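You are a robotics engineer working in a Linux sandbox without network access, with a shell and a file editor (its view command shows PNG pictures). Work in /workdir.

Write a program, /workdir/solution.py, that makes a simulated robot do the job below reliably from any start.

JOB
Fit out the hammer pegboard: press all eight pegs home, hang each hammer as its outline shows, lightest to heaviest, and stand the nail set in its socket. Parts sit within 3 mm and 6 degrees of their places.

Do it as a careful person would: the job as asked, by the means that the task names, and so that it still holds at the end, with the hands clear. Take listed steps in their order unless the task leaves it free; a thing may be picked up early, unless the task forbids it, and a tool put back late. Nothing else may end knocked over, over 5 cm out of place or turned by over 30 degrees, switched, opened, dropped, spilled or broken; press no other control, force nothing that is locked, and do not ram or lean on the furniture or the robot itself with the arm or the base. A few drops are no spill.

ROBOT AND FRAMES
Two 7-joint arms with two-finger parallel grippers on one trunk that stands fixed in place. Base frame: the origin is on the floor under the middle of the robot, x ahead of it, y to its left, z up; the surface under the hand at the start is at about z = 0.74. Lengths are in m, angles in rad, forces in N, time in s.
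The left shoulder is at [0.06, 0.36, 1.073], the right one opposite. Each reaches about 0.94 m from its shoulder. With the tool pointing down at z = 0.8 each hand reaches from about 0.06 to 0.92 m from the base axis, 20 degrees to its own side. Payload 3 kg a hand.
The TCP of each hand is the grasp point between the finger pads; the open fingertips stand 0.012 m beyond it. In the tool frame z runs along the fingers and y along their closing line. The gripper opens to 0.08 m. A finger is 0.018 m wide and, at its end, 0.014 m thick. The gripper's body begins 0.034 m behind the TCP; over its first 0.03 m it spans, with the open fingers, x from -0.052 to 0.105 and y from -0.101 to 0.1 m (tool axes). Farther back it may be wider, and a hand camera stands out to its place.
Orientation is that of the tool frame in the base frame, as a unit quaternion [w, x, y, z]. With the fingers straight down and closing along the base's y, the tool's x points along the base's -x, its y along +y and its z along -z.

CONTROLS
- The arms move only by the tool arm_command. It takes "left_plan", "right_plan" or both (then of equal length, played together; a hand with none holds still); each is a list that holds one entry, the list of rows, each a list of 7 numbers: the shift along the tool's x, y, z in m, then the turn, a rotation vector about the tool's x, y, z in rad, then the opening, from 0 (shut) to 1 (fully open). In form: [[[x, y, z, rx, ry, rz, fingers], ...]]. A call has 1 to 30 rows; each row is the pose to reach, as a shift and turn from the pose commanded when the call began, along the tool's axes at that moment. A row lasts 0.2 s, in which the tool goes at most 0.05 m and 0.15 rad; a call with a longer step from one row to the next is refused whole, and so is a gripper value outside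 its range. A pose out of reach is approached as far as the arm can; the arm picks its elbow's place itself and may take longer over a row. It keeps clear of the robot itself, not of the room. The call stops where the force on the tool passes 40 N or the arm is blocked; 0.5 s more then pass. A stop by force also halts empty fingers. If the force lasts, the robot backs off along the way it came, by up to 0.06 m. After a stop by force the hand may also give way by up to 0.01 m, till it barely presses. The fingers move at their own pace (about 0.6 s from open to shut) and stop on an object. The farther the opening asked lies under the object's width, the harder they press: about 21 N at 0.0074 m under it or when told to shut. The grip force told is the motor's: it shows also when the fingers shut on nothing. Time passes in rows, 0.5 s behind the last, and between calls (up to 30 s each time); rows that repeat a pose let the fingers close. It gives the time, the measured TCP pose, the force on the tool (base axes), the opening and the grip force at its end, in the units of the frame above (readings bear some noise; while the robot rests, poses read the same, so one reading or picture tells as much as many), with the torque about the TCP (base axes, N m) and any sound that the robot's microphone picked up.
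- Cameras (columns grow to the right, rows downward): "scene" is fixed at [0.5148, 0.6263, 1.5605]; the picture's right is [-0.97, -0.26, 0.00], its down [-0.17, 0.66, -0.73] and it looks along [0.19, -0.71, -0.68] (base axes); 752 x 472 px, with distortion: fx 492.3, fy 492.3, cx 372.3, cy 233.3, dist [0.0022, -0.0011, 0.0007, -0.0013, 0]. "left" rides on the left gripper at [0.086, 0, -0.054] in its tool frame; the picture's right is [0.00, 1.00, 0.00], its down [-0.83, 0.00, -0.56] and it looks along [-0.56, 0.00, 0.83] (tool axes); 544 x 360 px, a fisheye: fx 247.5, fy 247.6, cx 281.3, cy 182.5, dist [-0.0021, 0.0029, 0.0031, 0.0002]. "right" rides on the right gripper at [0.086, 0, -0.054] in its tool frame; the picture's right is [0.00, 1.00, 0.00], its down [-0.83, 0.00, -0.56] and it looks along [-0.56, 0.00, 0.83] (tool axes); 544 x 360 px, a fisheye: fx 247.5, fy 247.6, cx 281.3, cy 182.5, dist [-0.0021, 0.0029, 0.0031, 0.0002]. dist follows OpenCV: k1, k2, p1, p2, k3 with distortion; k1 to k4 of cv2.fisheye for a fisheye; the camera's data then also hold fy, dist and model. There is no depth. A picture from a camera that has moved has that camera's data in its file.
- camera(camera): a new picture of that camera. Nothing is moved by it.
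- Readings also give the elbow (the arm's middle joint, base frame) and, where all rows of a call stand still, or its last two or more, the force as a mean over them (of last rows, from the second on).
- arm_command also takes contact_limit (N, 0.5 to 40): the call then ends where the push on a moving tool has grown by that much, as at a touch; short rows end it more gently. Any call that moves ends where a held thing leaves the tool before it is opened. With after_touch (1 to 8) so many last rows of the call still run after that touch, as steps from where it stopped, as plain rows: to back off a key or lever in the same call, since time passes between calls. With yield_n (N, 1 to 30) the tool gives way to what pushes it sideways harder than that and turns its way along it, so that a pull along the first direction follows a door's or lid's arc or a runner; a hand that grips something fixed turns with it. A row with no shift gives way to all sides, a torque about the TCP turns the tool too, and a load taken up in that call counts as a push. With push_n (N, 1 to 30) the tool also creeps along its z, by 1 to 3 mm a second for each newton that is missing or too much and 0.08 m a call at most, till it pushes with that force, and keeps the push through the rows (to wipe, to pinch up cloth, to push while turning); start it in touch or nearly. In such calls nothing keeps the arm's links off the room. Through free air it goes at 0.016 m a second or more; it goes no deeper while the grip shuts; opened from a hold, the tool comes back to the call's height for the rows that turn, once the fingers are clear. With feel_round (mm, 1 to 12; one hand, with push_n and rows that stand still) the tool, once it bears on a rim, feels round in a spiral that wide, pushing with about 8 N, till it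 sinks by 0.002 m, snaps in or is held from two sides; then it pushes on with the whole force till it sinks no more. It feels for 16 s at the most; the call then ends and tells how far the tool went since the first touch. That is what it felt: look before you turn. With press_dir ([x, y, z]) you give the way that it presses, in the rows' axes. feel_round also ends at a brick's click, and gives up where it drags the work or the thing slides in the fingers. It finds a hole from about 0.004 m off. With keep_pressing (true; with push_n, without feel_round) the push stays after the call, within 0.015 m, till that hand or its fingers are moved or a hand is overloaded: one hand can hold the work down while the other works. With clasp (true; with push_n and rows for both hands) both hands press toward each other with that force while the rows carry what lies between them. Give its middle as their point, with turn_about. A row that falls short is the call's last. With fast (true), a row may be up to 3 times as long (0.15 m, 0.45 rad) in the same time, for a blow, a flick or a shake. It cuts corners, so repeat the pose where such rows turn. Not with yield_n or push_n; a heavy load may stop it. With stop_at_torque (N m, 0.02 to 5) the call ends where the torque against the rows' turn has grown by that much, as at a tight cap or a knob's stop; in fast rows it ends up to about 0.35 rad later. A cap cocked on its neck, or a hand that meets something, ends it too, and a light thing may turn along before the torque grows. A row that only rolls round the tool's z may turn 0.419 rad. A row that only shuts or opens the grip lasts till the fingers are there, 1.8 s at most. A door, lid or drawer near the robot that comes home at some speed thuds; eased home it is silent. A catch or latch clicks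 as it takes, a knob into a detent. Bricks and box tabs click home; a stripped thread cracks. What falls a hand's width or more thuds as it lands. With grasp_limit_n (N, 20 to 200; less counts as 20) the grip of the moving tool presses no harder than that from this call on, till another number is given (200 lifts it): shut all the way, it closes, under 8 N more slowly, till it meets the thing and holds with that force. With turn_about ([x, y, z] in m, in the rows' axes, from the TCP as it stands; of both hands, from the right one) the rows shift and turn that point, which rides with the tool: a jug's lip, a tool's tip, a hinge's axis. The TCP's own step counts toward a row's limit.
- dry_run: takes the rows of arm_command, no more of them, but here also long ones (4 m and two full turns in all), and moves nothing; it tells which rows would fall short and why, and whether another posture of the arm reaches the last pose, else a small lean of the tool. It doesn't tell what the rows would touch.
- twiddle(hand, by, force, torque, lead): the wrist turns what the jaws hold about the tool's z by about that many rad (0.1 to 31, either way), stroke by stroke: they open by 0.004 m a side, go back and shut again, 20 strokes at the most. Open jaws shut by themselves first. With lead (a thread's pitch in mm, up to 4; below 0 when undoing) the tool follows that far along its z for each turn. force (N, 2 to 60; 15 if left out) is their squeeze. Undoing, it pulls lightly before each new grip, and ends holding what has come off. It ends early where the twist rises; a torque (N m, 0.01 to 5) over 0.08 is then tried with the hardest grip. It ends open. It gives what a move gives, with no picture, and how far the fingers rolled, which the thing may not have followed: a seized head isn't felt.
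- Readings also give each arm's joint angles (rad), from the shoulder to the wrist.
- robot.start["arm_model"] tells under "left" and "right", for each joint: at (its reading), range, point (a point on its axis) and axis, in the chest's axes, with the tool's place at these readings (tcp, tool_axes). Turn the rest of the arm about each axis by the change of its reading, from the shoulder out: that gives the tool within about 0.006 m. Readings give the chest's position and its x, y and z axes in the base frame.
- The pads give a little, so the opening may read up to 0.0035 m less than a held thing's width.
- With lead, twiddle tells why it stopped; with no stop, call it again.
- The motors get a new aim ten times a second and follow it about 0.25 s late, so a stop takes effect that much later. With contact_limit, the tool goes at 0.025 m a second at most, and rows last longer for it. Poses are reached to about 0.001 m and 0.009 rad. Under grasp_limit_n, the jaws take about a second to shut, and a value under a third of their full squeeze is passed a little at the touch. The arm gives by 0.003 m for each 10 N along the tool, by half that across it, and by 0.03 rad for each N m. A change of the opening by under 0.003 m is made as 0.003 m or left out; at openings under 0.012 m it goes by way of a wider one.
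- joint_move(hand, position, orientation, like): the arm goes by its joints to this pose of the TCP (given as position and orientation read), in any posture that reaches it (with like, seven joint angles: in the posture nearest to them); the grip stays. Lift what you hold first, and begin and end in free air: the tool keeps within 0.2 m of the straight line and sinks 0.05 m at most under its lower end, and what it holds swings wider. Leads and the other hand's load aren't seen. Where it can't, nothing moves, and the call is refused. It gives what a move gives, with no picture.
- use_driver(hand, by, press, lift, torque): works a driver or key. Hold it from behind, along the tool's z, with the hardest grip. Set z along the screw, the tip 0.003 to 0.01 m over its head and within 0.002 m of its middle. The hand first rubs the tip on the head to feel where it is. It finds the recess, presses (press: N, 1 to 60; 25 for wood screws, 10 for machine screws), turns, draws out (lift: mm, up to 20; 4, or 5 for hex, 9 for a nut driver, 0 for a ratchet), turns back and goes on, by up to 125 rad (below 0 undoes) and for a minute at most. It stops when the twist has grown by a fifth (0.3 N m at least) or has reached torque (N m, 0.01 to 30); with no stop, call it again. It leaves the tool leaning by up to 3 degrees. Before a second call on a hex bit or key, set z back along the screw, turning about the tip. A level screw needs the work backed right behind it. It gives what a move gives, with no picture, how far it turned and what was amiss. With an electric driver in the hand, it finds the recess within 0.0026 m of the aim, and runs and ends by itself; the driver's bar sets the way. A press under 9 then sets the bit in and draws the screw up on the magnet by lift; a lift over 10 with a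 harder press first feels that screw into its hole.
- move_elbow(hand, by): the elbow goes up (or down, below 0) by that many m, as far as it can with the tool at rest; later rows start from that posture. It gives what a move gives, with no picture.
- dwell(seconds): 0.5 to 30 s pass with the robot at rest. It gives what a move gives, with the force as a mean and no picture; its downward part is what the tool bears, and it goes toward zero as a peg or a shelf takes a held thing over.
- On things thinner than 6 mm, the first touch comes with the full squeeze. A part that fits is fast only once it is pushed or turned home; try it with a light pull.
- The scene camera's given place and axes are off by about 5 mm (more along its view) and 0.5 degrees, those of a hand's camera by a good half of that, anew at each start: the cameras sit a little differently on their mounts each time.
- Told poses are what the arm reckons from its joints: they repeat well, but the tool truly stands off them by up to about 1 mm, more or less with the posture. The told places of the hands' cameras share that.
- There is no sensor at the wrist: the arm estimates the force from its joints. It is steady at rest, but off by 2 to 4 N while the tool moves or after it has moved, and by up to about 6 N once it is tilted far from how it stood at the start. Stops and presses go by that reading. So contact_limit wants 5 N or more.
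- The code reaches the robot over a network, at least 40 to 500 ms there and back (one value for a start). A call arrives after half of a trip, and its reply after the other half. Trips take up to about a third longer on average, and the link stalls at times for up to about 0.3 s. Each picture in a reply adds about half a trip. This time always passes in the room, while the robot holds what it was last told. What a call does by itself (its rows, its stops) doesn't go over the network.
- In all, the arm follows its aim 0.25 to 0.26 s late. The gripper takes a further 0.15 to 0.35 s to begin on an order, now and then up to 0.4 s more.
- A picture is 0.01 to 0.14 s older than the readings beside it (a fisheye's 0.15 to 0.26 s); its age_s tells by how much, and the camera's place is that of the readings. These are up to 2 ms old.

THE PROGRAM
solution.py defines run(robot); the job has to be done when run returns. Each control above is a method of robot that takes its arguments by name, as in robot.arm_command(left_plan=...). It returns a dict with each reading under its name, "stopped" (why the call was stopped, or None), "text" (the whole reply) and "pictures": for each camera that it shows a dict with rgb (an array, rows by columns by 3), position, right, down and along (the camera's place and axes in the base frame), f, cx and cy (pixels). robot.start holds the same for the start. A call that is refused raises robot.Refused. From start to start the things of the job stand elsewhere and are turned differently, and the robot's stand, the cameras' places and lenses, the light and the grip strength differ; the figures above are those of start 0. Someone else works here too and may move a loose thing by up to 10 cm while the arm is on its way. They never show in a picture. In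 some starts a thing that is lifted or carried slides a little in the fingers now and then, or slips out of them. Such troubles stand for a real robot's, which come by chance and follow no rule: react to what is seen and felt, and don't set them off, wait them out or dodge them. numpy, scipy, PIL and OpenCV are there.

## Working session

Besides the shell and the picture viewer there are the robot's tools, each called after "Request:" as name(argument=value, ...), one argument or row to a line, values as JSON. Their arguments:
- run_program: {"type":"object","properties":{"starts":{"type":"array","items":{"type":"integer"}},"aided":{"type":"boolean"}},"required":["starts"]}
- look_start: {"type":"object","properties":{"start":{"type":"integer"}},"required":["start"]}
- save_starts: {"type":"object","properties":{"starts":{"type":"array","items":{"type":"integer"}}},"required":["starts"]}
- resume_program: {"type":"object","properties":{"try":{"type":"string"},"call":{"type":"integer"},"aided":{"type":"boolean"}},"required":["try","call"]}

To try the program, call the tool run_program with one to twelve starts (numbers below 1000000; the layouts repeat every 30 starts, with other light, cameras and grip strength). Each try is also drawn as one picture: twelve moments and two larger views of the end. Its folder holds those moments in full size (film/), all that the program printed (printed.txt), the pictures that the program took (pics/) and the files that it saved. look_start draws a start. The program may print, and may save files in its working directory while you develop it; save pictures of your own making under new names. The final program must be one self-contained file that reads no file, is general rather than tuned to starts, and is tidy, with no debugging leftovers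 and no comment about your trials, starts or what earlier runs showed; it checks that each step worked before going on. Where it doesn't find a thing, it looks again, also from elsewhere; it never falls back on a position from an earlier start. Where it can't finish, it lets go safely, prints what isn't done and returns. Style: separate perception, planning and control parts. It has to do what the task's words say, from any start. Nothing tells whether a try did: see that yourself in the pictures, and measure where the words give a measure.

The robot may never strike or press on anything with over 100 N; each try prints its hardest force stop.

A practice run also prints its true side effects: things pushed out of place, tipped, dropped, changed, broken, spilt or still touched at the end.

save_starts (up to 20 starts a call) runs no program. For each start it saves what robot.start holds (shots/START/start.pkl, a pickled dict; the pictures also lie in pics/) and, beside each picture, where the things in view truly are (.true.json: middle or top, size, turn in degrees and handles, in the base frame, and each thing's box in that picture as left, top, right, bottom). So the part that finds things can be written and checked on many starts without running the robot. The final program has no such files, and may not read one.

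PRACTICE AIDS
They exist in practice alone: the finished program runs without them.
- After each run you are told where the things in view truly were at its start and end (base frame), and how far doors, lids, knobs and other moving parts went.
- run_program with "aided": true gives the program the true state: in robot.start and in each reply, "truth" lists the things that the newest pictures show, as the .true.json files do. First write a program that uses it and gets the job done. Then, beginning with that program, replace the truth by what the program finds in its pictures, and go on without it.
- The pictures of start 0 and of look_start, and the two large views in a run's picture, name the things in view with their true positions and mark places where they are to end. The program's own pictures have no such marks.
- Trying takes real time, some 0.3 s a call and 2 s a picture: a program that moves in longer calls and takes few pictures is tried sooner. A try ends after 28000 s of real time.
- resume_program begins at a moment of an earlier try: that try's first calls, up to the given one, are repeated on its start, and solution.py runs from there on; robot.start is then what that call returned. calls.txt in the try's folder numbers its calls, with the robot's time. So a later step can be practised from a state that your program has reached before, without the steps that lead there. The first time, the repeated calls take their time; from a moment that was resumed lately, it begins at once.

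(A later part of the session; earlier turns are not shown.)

```bash
cd /workdir; cat src/d_planning.py
```

```text
# ======================================================================================
# Planning
# ======================================================================================

class Kinematics:
    """An arm's geometry. Its methods work on many postures at once."""

    NEARLY_STRAIGHT = 0.55
    JOINT_GIVE = 3.4e-4    # rad for each N m
    BALL_RADII = np.array([75, 75, 80, 80, 80, 75, 60, 55, 55, 60, 58, 52, 52, 52, 52]) * MM

    def __init__(self, model, chest):
        self.zero = np.array(model["at"])
        self.low, self.high = np.array(model["range"]).T
        self.low[3] = self.NEARLY_STRAIGHT
        self.points = np.add(model["point"], chest)
        self.axes = model["axis"] / norm(model["axis"])[:, None]
        self.tool = shift(*np.add(model["tcp"], chest))
        self.tool[:3, :3] = Rotation.from_matrix(np.transpose(model["tool_axes"])).as_matrix()
        self.seeds = np.random.default_rng(0).uniform([-0.6, -0.3, -1, 1, -2.6, 0, -3.3],
                                                      [1.4, 1.2, 1, 2.4, 2.6, 1.4, 1.8], (36, 7))

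    def forward(self, postures):
        """The tool's poses, and a point and the direction of each joint's axis."""
        link = np.tile(np.eye(4), (len(postures), 1, 1))
        points, axes = [], []
        for point, axis, angles in zip(self.points, self.axes, (postures - self.zero).T[..., None, None]):
            points.append(link[:, :3] @ np.r_[point, 1])
            axes.append(link[:, :3, :3] @ axis)
            twist = np.zeros((4, 4))
            twist[:3, :3] = np.cross(np.eye(3), axis)
            twist[:3, 3] = np.cross(point, axis)
            link = link @ (np.eye(4) + np.sin(angles) * twist + (1 - np.cos(angles)) * (twist @ twist))
        return link @ self.tool, np.stack(points, 1), np.stack(axes, 1)

    def pose(self, posture):
        return self.forward(posture[None])[0][0]

    def balls(self, postures):
        """The middles of the balls that enclose the arm's links."""
        tools, points, axes = self.forward(postures)
        shoulder, elbow, wrist = points[:, 1], points[:, 3], points[:, 4]
        forearm, across = wrist - elbow, axes[:, 5]
        middles = [shoulder + share * (points[:, 2] - shoulder) for share in (0.4, 0.8)]
        middles += [elbow + side * axes[:, 3] for side in (-0.045, 0.045)]
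        middles += [elbow + share * forearm + aside * across
                    for share, aside in ((0.25, 0), (0.45, 0.01), (0.62, 0.045), (0.8, 0.07), (1, 0.075), (1, 0))]
        middles += [(wrist + placed(tools, [(0, 0, -0.207)])[:, 0]) / 2]
        behind_hand = placed(tools, np.outer([-0.12, -0.16, -0.2, -0.245], [0, 0, 1]))
        return np.concatenate([np.stack(middles, 1), behind_hand], 1)

    def give(self, posture, force):
        """How far the tool is moved by a force on it."""
        tools, points, axes = self.forward(posture[None])
        effect = np.cross(axes[0], tools[0, :3, 3] - points[0])
        return self.JOINT_GIVE * effect.T @ (effect @ force)

    def margin(self, postures):
        return np.minimum(postures - self.low, self.high - postures)

    def solve(self, goals, postures, steps, ease=0.0, turn_weight=0.3):
        """Postures near the given ones that put the tool at the goals, and which of them do.

        ease draws the joints away from their limits on the way.
        """
        for count in range(steps, -1, -1):
            tools, points, axes = self.forward(postures)
            spin = np.cross(tools[:, :3, :3], goals[:, :3, :3], axis=1).sum(2) / 2
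            angle = np.arctan2(norm(spin), ((tools[:, :3, :3] * goals[:, :3, :3]).sum((1, 2)) - 1) / 2)
            error = np.c_[(goals - tools)[:, :3, 3], spin * (turn_weight * angle / (norm(spin) + 1e-12))[:, None]]
            if count == 0:
                return postures, norm(error) < MM
            effect = np.concatenate([np.cross(axes, tools[:, None, :3, 3] - points), turn_weight * axes], 2)
            jacobian = effect.transpose(0, 2, 1)
            drift = ease * (count > 5) * (np.exp(4 * (self.low - postures)) - np.exp(4 * (postures - self.high)))
            missing = error[..., None] - jacobian @ drift[..., None]
            change = drift + (effect @ np.linalg.solve(jacobian @ effect + 1e-5 * np.eye(6), missing))[..., 0]
            change *= np.minimum(1, 0.4 / (np.abs(change).max(1, keepdims=True) + 1e-9))
            postures = np.clip(postures + change, self.low, self.high)


class Room:
    """What a moving arm has to keep clear of, as blocks whose edges along z may be rounded."""

    HORIZON = 0.04
    GIVE_OF_TOPS = 3 * MM    # fingertips and parts come close to the table and the rack on purpose

    def __init__(self, scene):
        self.blocks = []
        for name, rings in FURNITURE.items():
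            self.add(scene.board @ shift(z=-self.GIVE_OF_TOPS * (name in TOPS)), rings)
        self.add(np.eye(4), ROBOT_STAND)
        for part in scene.standing():
            for paint, rings in part.shape.sections:
                self.add(part.pose, rings, paint != "steel", part)

    def add(self, pose, rings, rounded=False, owner=None):
        low, high = rings.min((0, 1)), rings.max((0, 1))
        half, frame = (high - low) / 2, pose @ shift(*(low + high) / 2)
        extent = np.abs(frame[:3, :3]) @ half
        corner = rounded * half[:2].min()
        self.blocks.append((inv(frame), half, corner, frame[:3, 3] - extent, frame[:3, 3] + extent, owner))

    def add_arm(self, kinematics, posture):
        for middle, radius in zip(kinematics.balls(posture[None])[0], kinematics.BALL_RADII):
            self.add(shift(*middle), np.array([[[-radius] * 3, [radius] * 3]]), rounded=True)
        self.add(kinematics.pose(posture), hand_points(FULL_OPENING)[None])
        self.add(shift(*kinematics.points[0]), ARM_BASE, rounded=True)

    def gaps(self, points, radii=0.0, without=None):
        """The least gap of each row of points or balls, up to the horizon."""
        def outside(excess):
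            return norm(np.maximum(excess, 0)) + np.minimum(excess.max(1), 0)

        flat = points.reshape(-1, 3)
        columns, reach = flat.T.copy(), self.HORIZON + np.max(radii)
        least, most = columns.min(1) - reach, columns.max(1) + reach
        gaps = np.full(len(flat), reach)
        for to_block, half, corner, low, high, owner in self.blocks:
            if (low < most).all() and (high > least).all() and not (owner and owner is without):
                near = np.flatnonzero(((columns > low[:, None] - reach) & (columns < high[:, None] + reach)).all(0))
                excess = np.abs(placed(to_block, flat[near])) - half
                sideways = outside(excess[:, :2] + corner) - corner
                gaps[near] = np.minimum(gaps[near], outside(np.c_[sideways, excess[:, 2]]))
        return np.minimum((gaps.reshape(points.shape[:-1]) - radii).min(-1), self.HORIZON)

    def gap_along(self, poses, points, without=None):
        dense = poses[:1] + [pose for start, end in zip(poses, poses[1:])
                             for pose in line(start, end, 1 + int(distance(start, end) / 0.007))]
        return self.gaps(placed(np.array(dense), points), without=without).min()


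@dataclass
class Passage:
    """Poses that the tool goes through in straight lines."""
    poses: list
    opening: float
    part: Part = None
    grasp: np.ndarray = None    # the tool in the part's frame
    carried: slice = None       # the poses between which the part has to stay clear as well
    cost: float = 0.0
    goal: np.ndarray = None     # where it leaves the part, in the board's frame
    posture: np.ndarray = None  # to begin in
    grips: bool = True          # else the fingers stay as they are and push the part

    def sweeps(self):
        """Stretches of the way, each with the points of the tool's frame that have to stay clear along it."""
        if self.grasp is None:
            return [(self.poses, hand_points(self.opening))]
        empty, holding = (slice(2), slice(1, None)) if self.goal is None else (slice(-2, None), slice(-1))
        span = self.part.kind.span(self.grasp) if self.grips else self.opening
        sweeps = [(self.poses[empty], hand_points(self.opening)), (self.poses[holding], hand_points(span))]
        if self.carried:
            sweeps.append((self.poses[self.carried], placed(inv(self.grasp), self.part.kind.skin)))
        return sweeps


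class Planner:
    """Chooses passages and routes for one arm in the room as it stands."""

    LEAST_MARGIN = 0.06
    LEAST_GAP = 1.5 * MM
    TRAVEL_GAP = 0.025
    STRIDE = 0.7
    DETOURS = [(0, 0, 0), (-0.04, 0, 0.04), (-0.1, 0, 0.06), (0, 0, 0.15), (-0.15, 0, 0.15), (-0.2, 0, 0.03),
               (-0.15, 0, 0.3), (-0.28, 0, 0.2)]

    def __init__(self, kinematics, posture, room, whim=0.0):
        """whim is the most that chance adds to a cost, so that a retry may go about it another way."""
        self.kinematics, self.posture, self.room, self.whim = kinematics, posture, room, whim

    def ranked(self, passages, onward=None):
        """Yields the passages that the arm can take, the best first; onward is the posture that it needs next."""
        waiting = sorted(self._with_postures(passages, onward), key=lambda passage: passage.cost)
        checked = []
        while waiting or checked:
            if checked and (not waiting or checked[0].cost <= waiting[0].cost):
                yield checked.pop(0)
                continue
            passage = waiting.pop(0)
            gap = self.gap(passage)
            if gap > self.LEAST_GAP:
                passage.cost += 3 * np.exp(-gap / (2 * MM))
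                checked = sorted(checked + [passage], key=lambda passage: passage.cost)

    def best(self, passages, onward=None):
        return next(self.ranked(passages, onward), None)

    def gap(self, passage):
        """The least gap that the hand and its load leave along a passage."""
        gap = np.inf
        for poses, points in passage.sweeps():
            if gap > 0:
                gap = min(gap, self.room.gap_along(poses, points, passage.part))
        return gap

    def _with_postures(self, passages, onward):
        """Copies of the passages that are in reach, each with its best posture and the cost of that."""
        if not passages:
            return []
        arm = self.kinematics
        seeds = np.vstack([self.posture, self.posture if onward is None else onward, arm.seeds])
        goals = np.array([passage.poses for passage in passages])
        owner = np.arange(len(passages)).repeat(len(seeds))
        first, reached = arm.solve(goals[owner, 0], np.tile(seeds, (len(passages), 1)), 24, ease=0.6)
        last, cost = first, np.zeros(len(first))
        for index in range(goals.shape[1]):
            owner, first, last, cost = owner[reached], first[reached], last[reached], cost[reached]
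            if not len(owner):
                return []
            before, (last, reached) = last, arm.solve(goals[owner, index], last, 5)
            margin, gap = arm.margin(last).min(1), self.room.gaps(arm.balls(last), arm.BALL_RADII)
            reached &= (margin > self.LEAST_MARGIN) & (gap > 0.01) & (np.abs(last - before).max(1) < 0.7)
            cost = np.maximum(cost, 2 * np.exp(-margin / 0.15) + 2 * np.exp(-gap / 0.012))
        cost += 0.08 * norm(first - self.posture) + (0 if onward is None else 0.08 * norm(last - onward))
        cost += 2 * np.maximum(0, arm.points[1, 2] + 0.1 - arm.forward(first)[1][:, 3, 2])
        cost += self.whim * np.random.random(len(passages))[owner]
        best = {owner[k]: k for k in np.argsort(-cost) if reached[k]}
        return [replace(passages[index], posture=first[k], cost=passages[index].cost + cost[k])
                for index, k in best.items()]

    def route(self, goal, points):
        """Postures that lead to a goal posture with these points of the tool's frame kept clear, or None.

        The first of them is reached by a straight line, and so is the goal from the last.
        """
        start, end = self.roomy(self.posture, points), self.roomy(goal, points)
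        stops = self._between(start, end, points)
        if stops is None:
            out = self._between(start, self.kinematics.zero, points)
            back = self._between(self.kinematics.zero, end, points)
            if out is not None and back is not None:
                stops = np.vstack([out, back[1:]])
        return stops

    def roomy(self, posture, points):
        """A posture at the end of a short straight way that leaves the travel gap, or as much of it as can be had."""
        arm = self.kinematics
        tool = arm.pose(posture)
        ways = [(0, 0, 0)] + [length * np.array(way) for length in (0.025, 0.05, 0.08)
                              for way in ((-1, 0, 0), (0, 0, 1), (-0.7, 0, 0.7), -tool[:3, 2])]
        goals = np.array([shift(*way) @ tool for way in ways])
        postures, reached = arm.solve(goals, np.tile(posture, (len(ways), 1)), 6)
        reached &= self.room.gaps(arm.balls(postures), arm.BALL_RADII) > 0.01
        gaps = self.room.gaps(placed(goals, points))
        for index in np.argsort(0.03 * norm(ways) - np.minimum(gaps, self.TRAVEL_GAP)):
            if index == 0:
                return posture
            if reached[index] and self.room.gap_along([tool, goals[index]], points) > min(gaps[0], 0.005) - MM:
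                return postures[index]

    def _between(self, start, end, points):
        """Stops on a blend of two postures that is bent to take the tool along a line or an arc."""
        arm = self.kinematics
        shares = np.linspace(0, 1, 25)[:, None]
        blend = start + shares * (end - start)
        ends = arm.forward(blend[[0, -1]])[0][:, :3, 3]
        best, best_slack = None, -0.4 * self.TRAVEL_GAP
        for detour in self.DETOURS:
            aims = np.tile(np.eye(4), (len(shares), 1, 1))
            aims[:, :3, 3] = ends[0] + shares * (ends[1] - ends[0]) + np.sin(np.pi * shares) * detour
            curve = np.clip(arm.solve(aims, blend, 10, turn_weight=0)[0], arm.low + 0.05, arm.high - 0.05)
            gone = np.r_[0, np.cumsum(np.abs(np.diff(curve, axis=0)).max(1))]
            legs = max(int(gone[-1] / self.STRIDE) + 1, 3 if any(detour) else 1)
            stops = np.vstack([start, curve[np.searchsorted(gone, np.linspace(0, gone[-1], legs + 1)[1:-1])], end])
            slack = self._slack(stops, points)
            if slack > best_slack:
                best, best_slack = stops, slack
            if slack > -MM:
                break
        return best

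    def _slack(self, stops, points):
        """By how much the way through these postures keeps the travel gap, which narrows toward tight ends."""
        arm = self.kinematics
        dense = np.vstack([np.linspace(a, b, 3 + int(np.abs(b - a).max() / 0.04)) for a, b in zip(stops, stops[1:])])
        spots = placed(arm.forward(dense)[0], points)
        gaps = np.minimum(self.room.gaps(spots), self.room.gaps(arm.balls(dense), arm.BALL_RADII))
        wanted = [gaps[end] + 0.15 * norm(spots - spots[end]).max(1) for end in (0, -1)]
        wanted = np.minimum(np.minimum(*wanted), self.TRAVEL_GAP)
        return (gaps - wanted).min() if gaps.min() > min(gaps[0], gaps[-1], 0.01) - 2 * MM else -np.inf
```

```bash
cd /workdir; cat src/e_passages.py
```

```text
END_ON = -np.pi / 2
HOVER = 0.07
SAFE_FROM_EDGE = FURNITURE["table"][..., 0].min() + 0.12
TIP_GAP = 2.5 * MM
FINGER_PLAY = 16 * MM
PEG_GRIP_DEPTH = 28 * MM
PEG_ROLLS = np.radians([90, -90, 60, -60, 120, -120, 0, 180])
LOOK_GAP = 0.012    # between a peg's tip and the board for the last look
HANDLE_OUT = shift(z=-0.02) @ turn(y=0.02) @ shift(z=0.02)    # keeps the handle off the board till it is let go
HANGING_DEPTHS = {"yellow": 60, "green": 72, "black": 74, "white": 72}
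# How far from its centre of mass each part can be gripped without tipping in the fingers.
LEVERS = {"yellow": 75, "green": 38, "black": 25, "white": 19, "walnut": 12, "red": 30}


def grasp_at(depth, lean, offset=0.0, camera_over_top=False):
    """The tool in a part's frame: so far from the top, its fingers leaning from square-on toward the top."""
    return shift(-offset, 0, -depth) @ turn(y=np.pi / 2 - lean) @ turn(z=np.pi * camera_over_top)


def low_grasp(part, board, depth, lean, camera_over_top=False):
    """A grasp of a part with the fingertips just over the top that it lies on, or short of the board."""
    spot = placed(inv(board) @ part.pose, (0, 0, -depth))
    room = min(spot[2] - top_under(spot), max(part.kind.rest_height, 13 * MM * (part.kind is NAIL_SET)))
    tips = (12 * np.cos(lean) + 9 * abs(np.sin(lean))) * MM + TIP_GAP
    return grasp_at(depth, lean, np.clip(tips - room, 0, 0.8 * tips), camera_over_top)


def homing_grasps(part, board):
    """The grasps in which a part can go home, each with a cost."""
    if part.kind in HAMMERS:    # under the pegs, with the palm tipped away from them and the camera over the head
        depth = HANGING_DEPTHS[part.kind.badge] * MM
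        return [(low_grasp(part, board, depth, lean, True), 0) for lean in (0.47, 0.36)]
    if part.kind is NAIL_SET:    # with the fingertips on the cap, which leaves the palm room before the pegs
        return [(low_grasp(part, board, depth * MM, lean), 0.5 * abs(lean) + cost)
                for depth, cost in ((11, 0), (8, 0.3)) for lean in (0, 0.15, -0.15, -0.3)]
    return [(grasp_at(PEG_GRIP_DEPTH, END_ON + tilt), 2 * abs(tilt)) for tilt in (0, 0.12, -0.12, 0.24, -0.24)]


def carrying_grasps(part, board):
    """The grasps in which a lying part hangs about level, each with a cost."""
    depth = {PEG: PEG_GRIP_DEPTH, NAIL_SET: 0.02}.get(part.kind, part.kind.balance)
    ways = [(0.15, True, 0), (0.5, True, 0), (0, False, 0.3)]
    if part.kind not in HAMMERS:
        ways += [(-0.35, True, 2), (-0.7, False, 2), (0, True, 2), (0.4, False, 2.5)]
    grasps = [(low_grasp(part, board, depth + extra, lean, over), cost + 60 * extra)
              for extra in (0, 0.005) for lean, over, cost in ways]
    if part.kind is PEG:    # end to end, which needs no room beside it
        grasps += [(shift(*low_grasp(part, board, PEG.length / 2, lean)[:3, 3]) @ LYING @ turn(z=side) @ turn(y=lean),
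                    3 + abs(lean)) for lean in np.linspace(-0.8, 0.8, 7) for side in (np.pi / 2, -np.pi / 2)]
    return grasps


def opening_for(kind, grasp):
    return min(kind.span(grasp) + FINGER_PLAY * (1 if kind is PEG else 1.5), FULL_OPENING)


def moved(pose, board, x=0.0, y=0.0, z=0.0):
    """A pose shifted along the board's axes."""
    return shift(*board[:3, :3] @ [x, y, z]) @ pose


def backed(tool, by=HOVER):
    return tool @ shift(z=-by)


def picking_passages(part, pose, grasp, board, cost=0.0):
    """To a part that has this pose, and away with it: off its pegs, straight up, or out from under what is over it."""
    tool, opening = pose @ grasp, opening_for(part.kind, grasp)
    if part.home is not None:
        rise, aside = way_over_knobs(part, grasp)
        off = moved(board @ part.home @ grasp, board, 0, aside, rise)
        poses = [moved(tool, board, x=-0.085), tool, moved(tool, board, z=4 * MM), off, moved(off, board, x=-0.11)]
        return [Passage(poses, opening, part, grasp, slice(3, None), cost)]
    if is_upright(pose):
        return [Passage([backed(tool, 0.08), tool, moved(tool, board, z=0.085)], opening, part, grasp, None, cost)
                for tool in pose @ SPINS @ grasp]
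    lifts = (((0, 10), (0, 20), (0, 80)), ((-8, 6), (-10, 20), (-10, 80)), ((-8, 6), (-50, 15), (-50, 80)),
             ((0, 10), (0, 45), (0, 80)))
    return [Passage([backed(tool), tool] + [moved(tool, board, x * MM, 0, z * MM) for x, z in lift],
                    opening, part, grasp, slice(2, None), cost + 0.1 * index) for index, lift in enumerate(lifts)]


def freeing_passages(part, board):
    """To a part that is hemmed in or propped up, with little play for the fingers, and up past what it touches."""
    kind, passages = part.kind, []
    for share, lean, over in product((0, 0.35, 0.7, 1), (0.15, 0.5), (True, False)):
        depth = kind.balance + share * LEVERS[kind.badge] * MM
        for cost, grasp in enumerate([low_grasp(part, board, depth, lean, over), grasp_at(depth, lean, 7 * MM, over)]):
            tool = part.pose @ grasp
            poses = [backed(tool), tool, moved(tool, board, -0.005, 0, 0.045), moved(tool, board, -0.02, 0, 0.09)]
            passages.append(Passage(poses, kind.width + 9 * MM, part, grasp, slice(2, None), cost + share))
    return passages


def dragging_ways(part, board):
    """Yields tool poses that have a lying part between the fingers, each with a stroke along it and a cost."""
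    for share, lean, over, length in product((0.45, 0.57, 0.7, 0.85), (0, 0.4, 0.8), (False, True), (0.03, 0.05, 0.07)):
        tool = part.pose @ low_grasp(part, board, share * part.kind.length, lean, over)
        for way in (1, -1):
            yield tool, way * length * part.pose[:2, 2], share + lean


def raking_ways(part, board):
    """Yields tool poses with the fingertips behind a lying part, each with a stroke against it and a cost."""
    middle = placed(inv(board) @ part.pose, (0, 0, -part.kind.balance))
    for heading, lean, over in product(np.radians(np.arange(-90, 91, 22.5)), (0, 0.4, 0.8), (0, np.pi)):
        frame = board @ shift(*middle[:2], top_under(middle) + TIP_GAP) @ turn(z=heading)
        x, y, z = placed(inv(frame) @ part.pose, part.kind.skin).T
        behind = (x + z * np.tan(lean))[abs(y) < part.kind.width / 2 + 0.016].max() + 3 * MM
        tool = frame @ shift(behind) @ turn(y=np.pi - lean) @ shift(-9 * MM, 0, -12 * MM) @ turn(z=over)
        for length in (0.04, 0.07, 0.11):
            yield tool, -length * frame[:2, 0], 2 + lean + abs(frame[:3, 0] @ part.pose[:3, 2]) + 10 * length


def sliding_passages(part, board, room):
    """To a lying part, and on with it along the top: best away from the board and to where the hand has room."""
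    hands = np.array([placed(grasp, hand_points(opening_for(part.kind, grasp)))
                      for grasp, _ in carrying_grasps(part, board)[:3]])
    passages = []
    for grips, ways in ((True, dragging_ways(part, board)), (False, raking_ways(part, board))):
        for tool, stroke, cost in ways:
            end, grasp = shift(*stroke) @ part.pose, inv(part.pose) @ tool
            before, after = placed(inv(board) @ [part.pose, end], [(0, 0, -part.kind.balance)])[:, 0, 0]
            cramped = room.gaps(placed(end, hands), without=part).max() < 4 * MM
            if after > min(before - 5 * MM, SAFE_FROM_EDGE) and not (cramped and after > before):
                poses = [backed(tool)] + [shift(*share * stroke) @ tool for share in (0, 0.3, 1)]
                passages.append(Passage(poses, opening_for(part.kind, grasp) if grips else part.kind.width, part, grasp,
                                        slice(2, None), cost + 20 * (after - before) + 5 * cramped, grips=grips))
    return passages


def laying_passage(part, pose, grasp, board, cost=0.0):
    """Down with a part to this pose, and away without it."""
    tool = pose @ grasp
    return Passage([moved(tool, board, z=0.06), moved(tool, board, z=0.022), tool, backed(tool)],
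                   opening_for(part.kind, grasp), part, grasp, slice(2), cost, inv(board) @ pose)


def pressing_passage(part, home, grasp, board, cost=0.0):
    """Straight into a hole, on till the palm bears on the knob, and straight back."""
    tenon, palm_gap = PEG.length - PEG_STANDS_OUT, PALM_DEPTH + grasp[2, 3]
    outs = (tenon + 0.07, tenon + LOOK_GAP, -max(palm_gap, 0), 0.07)
    return Passage([board @ home @ shift(z=out) @ grasp for out in outs],
                   opening_for(PEG, grasp), part, grasp, slice(2), cost, home)


def pushing_passages(part, board):
    """With shut fingers against the knob of a peg that is in its hole."""
    knob, tips = board @ part.home, grasp_at(-12 * MM, END_ON)
    return [Passage([knob @ shift(z=out) @ turn(z=roll) @ tips for out in (0.07, 0.016, 0, 0.07)], 0.0, part)
            for roll in PEG_ROLLS]


def hanging_passage(part, home, grasp, board, cost=0.0):
    """In over the knobs of the pegs, down onto their shanks, and away."""
    rise, aside = way_over_knobs(part, grasp)
    offsets = ((-0.11, aside, rise), (-0.08, aside, rise), (0, aside, rise), (0, 0, 3 * MM), (0, 0, 0), (-0.085, 0, 0))
    return Passage([board @ shift(*offset) @ home @ HANDLE_OUT @ grasp for offset in offsets],
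                   opening_for(part.kind, grasp), part, grasp, slice(3), cost, home)


def standing_passage(part, home, grasp, board, cost=0.0):
    """Over the socket, down into it, and away."""
    tool = board @ home @ grasp
    over = moved(tool, board, z=SOCKET_TOP + 6 * MM + NAIL_SET.length - home[2, 3])
    poses = [moved(over, board, x=-0.075), moved(over, board, x=-0.03), over, tool, moved(tool, board, x=-0.07)]
    return Passage(poses, opening_for(NAIL_SET, grasp), part, grasp, slice(3), cost, home)


def way_over_knobs(part, grasp):
    """The rise and sideways shift with which a held hammer and its hand pass the pegs with the widest gap."""
    points = placed(part.kind.home, np.vstack([part.kind.skin, placed(grasp, hand_points(part.kind.width))]))
    points = points[points[:, 0] > -PEG_STANDS_OUT - 0.01]
    knobs = HOLES[np.argsort(abs(HOLES[:, 1] - part.kind.home[1, 3]))[:2], 1:]
    ways = np.mgrid[-3:3.1:0.5, 5:25].reshape(2, -1).T * MM
    gaps = norm(points[:, None, None, 1:] + ways[:, None] - knobs).min((0, 2))
    aside, rise = ways[np.argmax(gaps - 0.03 * np.abs(ways).sum(1))]
    return rise, aside


def homing_passage(part, goal, grasp, board, cost=0.0):
    passage = {PEG: pressing_passage, NAIL_SET: standing_passage}.get(part.kind, hanging_passage)
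    return passage(part, goal, grasp, board, cost)


def homing_passages(part, home, grasp, board, cost=0.0):
    """The passages that take a part, held in this grasp, to its home; a peg may go in at any roll."""
    return [homing_passage(part, home @ turn(z=roll), grasp, board, cost)
            for roll in (PEG_ROLLS if part.kind is PEG else [0])]


def rest_posture(kinematics, posture):
    """A posture that keeps an arm out of the other one's way."""
    rest = shift(0.35, 0.5 * np.sign(kinematics.points[0, 1]), 1.2) @ turn(y=np.pi)
    return kinematics.solve(rest[None], posture[None], 30, ease=0.6)[0][0]


def lying_places(kind, board):
    """Poses in which a part can be laid down, each with a cost: on the rack first, a tool's top toward the board."""
    if kind is PEG:
        places = [(shift(-0.185) @ turn(z=angle) @ shift(PEG.length / 2), 3) for angle in (np.pi, 1.6, -1.6)]
    else:
        places = [(shift(x), 0) for x in (-0.11, -0.1, -0.14)]
    places += [(shift(x, y), 0.3 + abs(y) + 5 * (kind is PEG))
               for x in (-0.08, -0.11) for y in (-0.115, 0.115, -0.15, 0.15, -0.2, 0.2, -0.26, 0.26)]
    drop = shift(z=max(9 * MM - kind.rest_height, 0))    # room for the fingertips under a thin part
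    return [(drop @ laid_down(board, kind, board @ place @ LYING), cost) for place, cost in places]


def standing_places(kind, scene):
    """Poses in which a part can be stood in the rack, each with a cost."""
    return [(pose, 0) for place in scene.free_rack_places() for pose in place @ SPINS if kind is PEG]


def looking_passages(target, board, span):
    """Single poses from which a hand's camera looks at a point from so far."""
    passages = []
    for pitch in (-0.3, 0, 0.3):
        for yaw in (0, 0.5, -0.5):
            tool = moved(shift(*target), board) @ turn(z=yaw) @ turn(y=np.pi - pitch)
            along = tool[:3, :3] @ CAMERA_ALONG
            tool[:3, 3] -= span * along + tool[:3, :3] @ CAMERA_PLACE
            passages.append(Passage([tool], FULL_OPENING, cost=0.5 * (abs(pitch) + abs(yaw))))
    return passages


def best_homings(planners, part, home, board):
    """Yields arms with the best passage home for each grasp, the best first."""
    passages = [passage for grasp, cost in homing_grasps(part, board)
                for passage in homing_passages(part, home, grasp, board, cost)]
    seen = set()
    for arm, passage in merge(*[zip(repeat(arm), planner.ranked(passages)) for arm, planner in planners.items()],
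                              key=lambda choice: choice[1].cost):
        if (arm, id(passage.grasp)) not in seen:
            seen.add((arm, id(passage.grasp)))
            yield arm, passage


def plan_fetch(planners, parts, home, board):
    """An arm and its passage to pick one of these like parts in a grasp that takes it home, or None."""
    for arm, homing in best_homings(planners, parts[0], home, board):
        picks = [pick for part in parts for pick in picking_passages(part, part.pose, homing.grasp, board)]
        pick = planners[arm].best(picks, homing.posture)
        if pick:
            return arm, pick


def best_choice(planners, passages):
    """The arm and the passage that are best for it, or None."""
    choices = [(arm, planner.best(passages)) for arm, planner in planners.items()]
    return min([choice for choice in choices if choice[1]], key=lambda choice: choice[1].cost, default=None)


def fetching_places(planners, part, scene):
    """Yields lists of places from which a part can be fetched home, the best first.

    A peg has to stand in the rack for that; it is laid down only to be gripped anew.
    """
    rests = lying_places(part.kind, scene.board)
    if part.kind is PEG:
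        yield from (standing_places(PEG, scene), rests)
        return
    for arm, homing in best_homings(planners, part, part.kind.home, scene.board):
        picks = [picking_passages(part, pose, homing.grasp, scene.board, cost)[0] for pose, cost in rests]
        for pick in planners[arm].ranked(picks, homing.posture):
            yield [(pick.poses[1] @ inv(homing.grasp), 0)]


def plan_relay(planners, part, scene):
    """An arm, its passage to pick a part, and poses to put it down in from where it can be fetched; or None."""
    board = scene.board
    picks = [(arm, planner.best(picking_passages(part, part.pose, grasp, board, cost)))
             for arm, planner in planners.items() for grasp, cost in carrying_grasps(part, board)]
    picks = sorted([choice for choice in picks if choice[1]], key=lambda choice: choice[1].cost)
    for places in fetching_places(planners, part, scene) if picks else ():
        for arm, pick in picks:
            if planners[arm].best([laying_passage(part, pose, pick.grasp, board) for pose, _ in places]):
                return arm, pick, places
```

```bash
cd /workdir; cat src/f_control.py; cat dev/hook.py dev/x_slip.py dev/mk.sh
```

```text
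# ======================================================================================
# Control
# ======================================================================================

class Arm:
    """One arm with its hand and its camera."""

    MOST_ROWS = 30
    TOOL_GIVE = 0.3 * MM    # for each N of a push, on top of what the joints give

    def __init__(self, robot, side):
        self.robot, self.side = robot, side
        self.kinematics = Kinematics(robot.start["arm_model"][side], robot.start["chest position"])
        self._note(robot.start)
        self.fingers = min(self.opening / FULL_OPENING, 1.0)
        self.aim, self.free_force = self.pose, self.force
        self.trail = []    # the poses through which the hand came to where it is
        self.part = self.first_grasp = self.grasp = None    # what it holds, how it took that, and how it has it now
        self.snaps = 0
        picture = robot.start["pictures"][side]
        self.mount = calibrate_mount(picture, inv(self.pose) @ told_camera_pose(picture))

    def _note(self, reply):
        self.pose = shift(*reply[f"{self.side}_position"])
        self.pose[:3, :3] = Rotation.from_quat(np.roll(reply[f"{self.side}_orientation"], -1)).as_matrix()
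        self.posture = np.array(reply[f"{self.side}_joint angles"])
        self.opening = reply[f"{self.side}_opening"]
        self.force = np.array(reply[f"{self.side}_wrist_force"])

    def _listen(self, reply):
        self.snaps += sum(text.startswith("heard") and "snap" in text for text in reply["text"].splitlines())

    def _call(self, control, **arguments):
        """Calls a control of the robot and keeps its readings; tells why it was stopped, if it was."""
        try:
            reply = control(**arguments)
        except self.robot.Refused as refusal:
            raise Setback(f"the {self.side} arm refused a move: {refusal}")
        self._note(reply)
        self._listen(reply)
        if self.part and not self.holds(self.part.kind, self.grasp):
            self.part, self.aim = None, self.pose
            raise Slip("it slipped out of the fingers")
        return reply["stopped"]

    def _play(self, steps, **options):
        rows = [[float(value) for value in (*six, self.fingers)] for six in steps]
        return self._call(self.robot.arm_command, **{f"{self.side}_plan": [rows]}, **options)

    def _shares(self, whole, pace):
        count = min(int(max(norm(whole[:3]) / pace, norm(whole[3:]) / 0.07)) + 1, self.MOST_ROWS)
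        return np.linspace(0, 1, count + 1)[1:, None]

    def _reach(self, goal, pace):
        for _ in range(3):
            whole = step_between(self.aim, goal)
            stopped = self._play(self._shares(whole, pace) * whole)
            arrived = not stopped and distance(self.pose, goal) < 2.5 * MM
            self.aim = goal if arrived else self.pose
            if arrived:
                return
            if stopped:
                break
        raise Setback(f"the {self.side} hand fell short of its aim ({stopped or 'out of reach'})")

    def glide(self, goal, pace=0.02):
        """Goes straight to a pose through free air."""
        self.trail.append(self.aim)
        self._reach(goal, pace)
        self.free_force = self.force

    def feel(self, goal, pace=0.003, touch=9.0):
        """Goes straight toward a pose, ever slower, till it touches something; tells how far it stayed short."""
        self.trail.append(self.aim)
        whole = step_between(self.aim, goal)
        shares = 1 - (1 - self._shares(whole, pace / 1.6)) ** 1.6
        if self._play(shares * whole, contact_limit=touch):
            whole *= step_between(self.aim, self.pose)[:3] @ whole[:3] / (whole[:3] @ whole[:3])
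        self.aim = self.aim @ step(whole)
        return distance(self.pose, goal)

    def press(self, direction, force, rows=5, aside=np.zeros(3), **options):
        """Bears on something along a direction, with a shift across it; both are given in the base frame."""
        way = [float(value) for value in direction @ self.pose[:3, :3]]
        across = (aside - direction * (aside @ direction)) @ self.pose[:3, :3]
        shares = np.minimum(np.arange(1, rows + 1) / 4, 1)[:, None]
        self._play(shares * np.r_[across, 0, 0, 0], push_n=force, press_dir=way, **options)
        push = direction * (direction @ (self.free_force - self.force))
        self.aim = shift(*self.kinematics.give(self.posture, push) + self.TOOL_GIVE * push) @ self.pose

    def ease_off(self):
        """Takes back what the arm gave under a press, so that the hand doesn't spring when it lets go."""
        whole = step_between(self.aim, self.pose)
        self.aim = self.pose
        self._play(self._shares(whole, 0.003) * whole)

    def snap_in(self, direction):
        """Presses till a snap is heard, and tells whether it was. It steers so as to leave no load across the push."""
        snaps = self.snaps
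        for force, rows in ((28, 15), (30, 30)):
            if self.snaps == snaps:
                load = self.force - self.free_force
                aside = self.kinematics.give(self.posture, direction * force + load)
                self.press(direction, force, rows, aside)
        self.ease_off()
        return self.snaps > snaps

    def leave(self, *way):
        """Gets out of a tight place: through these poses, else the way it came."""
        self.trail = list(way[::-1]) or self.trail
        while self.trail:
            goal = self.trail.pop()
            try:
                self._reach(goal, 0.008)
            except Slip:
                self.trail.append(goal)
                raise

    def swing(self, posture):
        """Goes by the joints to a posture."""
        goal = self.kinematics.pose(posture)
        orientation = np.roll(Rotation.from_matrix(goal[:3, :3]).as_quat(), 1)
        self.trail = []
        stopped = self._call(self.robot.joint_move, hand=self.side, position=goal[:3, 3].tolist(),
                             orientation=orientation.tolist(), like=posture.tolist())
        self.aim = self.pose if stopped else goal
        if stopped:
            raise Setback(f"the {self.side} arm was stopped on its way ({stopped})")

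    def open(self, opening):
        self.part = None
        if abs(opening / FULL_OPENING - self.fingers) > 0.01:
            self.fingers = opening / FULL_OPENING
            self._play(np.zeros((3, 6)))

    def shut(self):
        self.fingers = 0.0
        self._play(np.zeros((5, 6)))

    def holds(self, kind, grasp):
        return 0.5 < self.opening / kind.span(grasp) < 1.4

    def look(self):
        self._call(self.robot.dwell, seconds=0.5)
        reply = self.robot.camera(camera=self.side)
        self._listen(reply)
        return hand_view(reply["pictures"][self.side], self.pose, self.mount, self.opening)

    def points(self):
        """The hand and its load, in the tool's frame."""
        load = [placed(inv(self.grasp), self.part.kind.skin)] if self.part else []
        return np.vstack([hand_points(self.opening)] + load)


# ---------------- dev hook ----------------
import pickle, time, traceback
np.set_printoptions(precision=1, suppress=True, linewidth=200)
import builtins, sys
TRACE = open('trace.txt', 'w')
def print(*a, **k):
    builtins.print(*a, file=TRACE, flush=True)
    if sys._getframe(1).f_code.co_name in ('attempt', 'run', 'finish'):
        text = ' '.join(map(str, a))[:140]; STATE['rep'] = STATE.get('rep', 0) + 1 if text == STATE.get('last') else 0; STATE['last'] = text
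        if STATE['rep'] < 2 or STATE['rep'] == 8: builtins.print(f"#{STATE['n']}", text, '(x9)' * (STATE['rep'] == 8))
    if sys._getframe(1).f_code.co_name == 'attempt':
        job = sys._getframe(1).f_locals['self']
        SCENES[STATE['n']] = (job.scene.board, [(p.kind.badge, p.pose, p.home, p.done) for p in job.scene.parts], [arm.posture for arm in job.arms]); pickle.dump(SCENES, open('scenes.pkl', 'wb'))
SCENES = {}
LOG = []; STATE = {'truth': None, 't': 0, 'job': None, 'n': 0}
class Spy:
    def __init__(s, r): s.r = r; s.start = r.start; s.Refused = r.Refused
    def __getattr__(s, name):
        def call(**kw):
            rep = getattr(s.r, name)(**kw); STATE['n'] += 1
            if rep.get('truth') and name == 'camera': STATE['truth'] = rep['truth']
            STATE['t'] = rep.get('t', STATE['t'])
            LOG.append((name, kw, {k: v for k, v in rep.items() if k != 'arm_model'}))
            h = kw.get('hand') or ('left' if 'left_plan' in kw else 'right' if 'right_plan' in kw else None)
            snd = [l for l in rep.get('text', '').split('\n') if 'sound' in l or 'microph' in l or 'heard' in l]
            if h:
                x = {k: v for k, v in kw.items() if k in ('contact_limit', 'push_n', 'feel_round')}
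                e = '' if name != 'joint_move' else ' dq %.2f' % np.abs(np.array(kw['like']) - rep[h + '_joint angles']).max()
                print(f"  #{STATE['n']} t={STATE['t']:.0f} {name[:5]} {h[0]} {np.array(rep[h+'_position'])*1000} F{rep[h+'_wrist_force']} o{rep[h+'_opening']*1000:.1f} {x or ''}{e} {(rep['stopped'] or '').split(';')[0].split('hand): ')[-1][:150]} {snd or ''}")
            elif snd: print('  sound', snd)
            return rep
        return call
def truth_pose(kind, near):
    key = {'walnut': 'peg', 'red': 'nail set'}.get(kind.badge, kind.badge)
    P = kind.shape.points; c = (P.min(0) + P.max(0)) / 2; mine = placed(near, c)
    T = [t for t in STATE['truth'] or [] if key in t['name'] and 'board' not in t['name']]
    if not T: return ''
    t = min(T, key=lambda t: norm(np.array(t['centre']) - mine))
    return f"err {(mine - t['centre'])*1000} truth {np.array(t['centre'])*1000} yaw {t['yaw']} tilt {t['tilt']}"
def wrap(name, show):
    f = globals()[name]
    def g(*a, **k):
        t = time.process_time(); r = f(*a, **k); print(f'{name} {show(r, *a)} ({time.process_time()-t:.1f}s)'); return r
    globals()[name] = g
fs = lambda f: f's={f.support:.2f} v={f.visible:.2f} w={f.weakest:.2f}'
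wrap('fit_board', lambda f, *a: f'{fs(f)} {f.pose[:3,3]*1000} yaw {np.degrees(f.pose[1,0]):.2f}')
wrap('search_resting', lambda f, v, sc, p: f'{p.kind.badge} {fs(f)} ' + (truth_pose(p.kind, f.pose) if f.pose is not None else ''))
wrap('fit_held', lambda f, v, tool, k, g: f'{k.badge} {fs(f)} moved {step_between(tool@inv(g)@shift(*g[:3,3]), f.pose@shift(*g[:3,3]))*[1e3,1e3,1e3,57.3,57.3,57.3]} {truth_pose(k, f.pose)}')
wrap('fit_placed', lambda f, v, sc, p, pose: f'{p.kind.badge} {fs(f)} off {step_between(pose, f.pose)*[1e3,1e3,1e3,57.3,57.3,57.3]} {truth_pose(p.kind, f.pose)}')
wrap('plan_fetch', lambda r, *a: r and f'{r[0].side} {r[1].part.kind.badge} cost {r[1].cost:.2f}')
wrap('misplacement', lambda r, *a: f'{r:.2f}')
wrap('best_choice', lambda r, *a: r and f'{r[0].side} cost {r[1].cost:.2f}')
wrap('plan_relay', lambda r, *a: r and f'{r[0].side} cost {r[1].cost:.2f}')
_update = Job.update
def update(self, views, wanted=()):
    parts = list(dict.fromkeys([*wanted, *self.loose(self.tools)])); old = [p.pose for p in parts]; _update(self, views, wanted)
    print('seen', STATE.pop('fr', ''))
    for k, (part, o) in enumerate(zip(parts, old)):
        d = None if o is None or part.pose is None else step_between(o, part.pose)*[1e3,1e3,1e3,57.3,57.3,57.3]
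        if k == 0 or d is None or abs(d).max() > 5: print('update', part.kind.badge, 'LOST' if part.pose is None else 'FOUND' if d is None else d, '' if part.pose is None else truth_pose(part.kind, part.pose))
Job.update = update
_gap = Planner.gap
def gap(self, p):
    g = _gap(self, p)
    if __import__('sys')._getframe(1).f_code.co_name != 'ranked': print(f'gap {g*1000:.1f}')
    return g
Planner.gap = gap
_fr = fit_resting
def fit_resting(views, scene, part, guess, **k):
    f = _fr(views, scene, part, guess, **k)
    if sys._getframe(1).f_code.co_name == 'update': STATE.setdefault('fr', []).append(f'{part.kind.badge[:2]} {f.support:.2f}/{f.visible:.2f}')
    return f
_run = run
def run(robot):
    STATE['truth'] = robot.start.get('truth')
    try: _run(Spy(robot))
    except Exception: traceback.print_exc(file=__import__('sys').stdout)
    pickle.dump((robot.start, LOG), open('log.pkl', 'wb'))
    print('calls', STATE['n'], 't', STATE['t'], 'cpu', time.process_time())

# ---------------- experiment: open the fingers on purpose on the way home, then let the job recover ----------------
def run(robot):
    STATE['truth'] = robot.start.get('truth'); spy = Spy(robot)
    rng = np.random.default_rng(int(abs(robot.start['left_position'][0]) * 1e4) + SEED)
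    plan = DROPS(rng); count = {}; armed = {}
    _take = Job.take
    def take(self, parts, home):
        _take(self, parts, home); arm = self.carrier; key = arm.part.kind.badge; count[key] = count.get(key, 0) + 1
        armed.clear()
        if count[key] in plan.get(key, ()): armed[arm] = int(rng.integers(1, 4))
        return arm
    Job.take = take
    _call = Arm._call
    def call(self, control, **kw):
        if self in armed and self.part and ('position' in kw or 'seconds' in kw):
            armed[self] -= 1
            if armed[self] <= 0 or 'seconds' in kw:
                del armed[self]
                where = inv(job.scene.board) @ self.pose @ inv(self.grasp)
                builtins.print(f"#{STATE['n']} DROP", self.part.kind.badge, (where[:3, 3] * 1000).round()); print('DROP')
                spy.arm_command(**{f'{self.side}_plan': [[[0, 0, 0, 0, 0, 0, 0.8]] * 6]})
                spy.arm_command(**{f'{self.side}_plan': [[[0, 0, 0, 0, 0, 0, 0]] * 5]})
        return _call(self, control, **kw)
    Arm._call = call
    for name in ('slide', 'lay'):
        def mk(f, name):
            def g(self, arm, *a, **k):
                builtins.print(f"#{STATE['n']}", name, (arm.part or a[0].part).kind.badge, '' if name == 'lay' else 'drag' if a[0].grips else 'rake'); return f(self, arm, *a, **k)
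            return g
        setattr(Job, name, mk(getattr(Job, name), name))
    job = Job(spy)
    try: job.run()
    except Exception: traceback.print_exc(file=sys.stdout)
    pickle.dump((robot.start, LOG), open('log.pkl', 'wb'))
    print('calls', STATE['n'], 't', STATE['t'], 'cpu', time.process_time())
SEED = 1
DROPS = lambda rng: {k: [1] for k in rng.choice(['yellow', 'green', 'black', 'white'], 2, replace=False)}
#!/bin/sh
cd /workdir; cat src/[a-z]_*.py > solution.py
[ "$1" = final ] || cat dev/hook.py >> solution.py
python3 -m py_compile solution.py && wc -l solution.py
```

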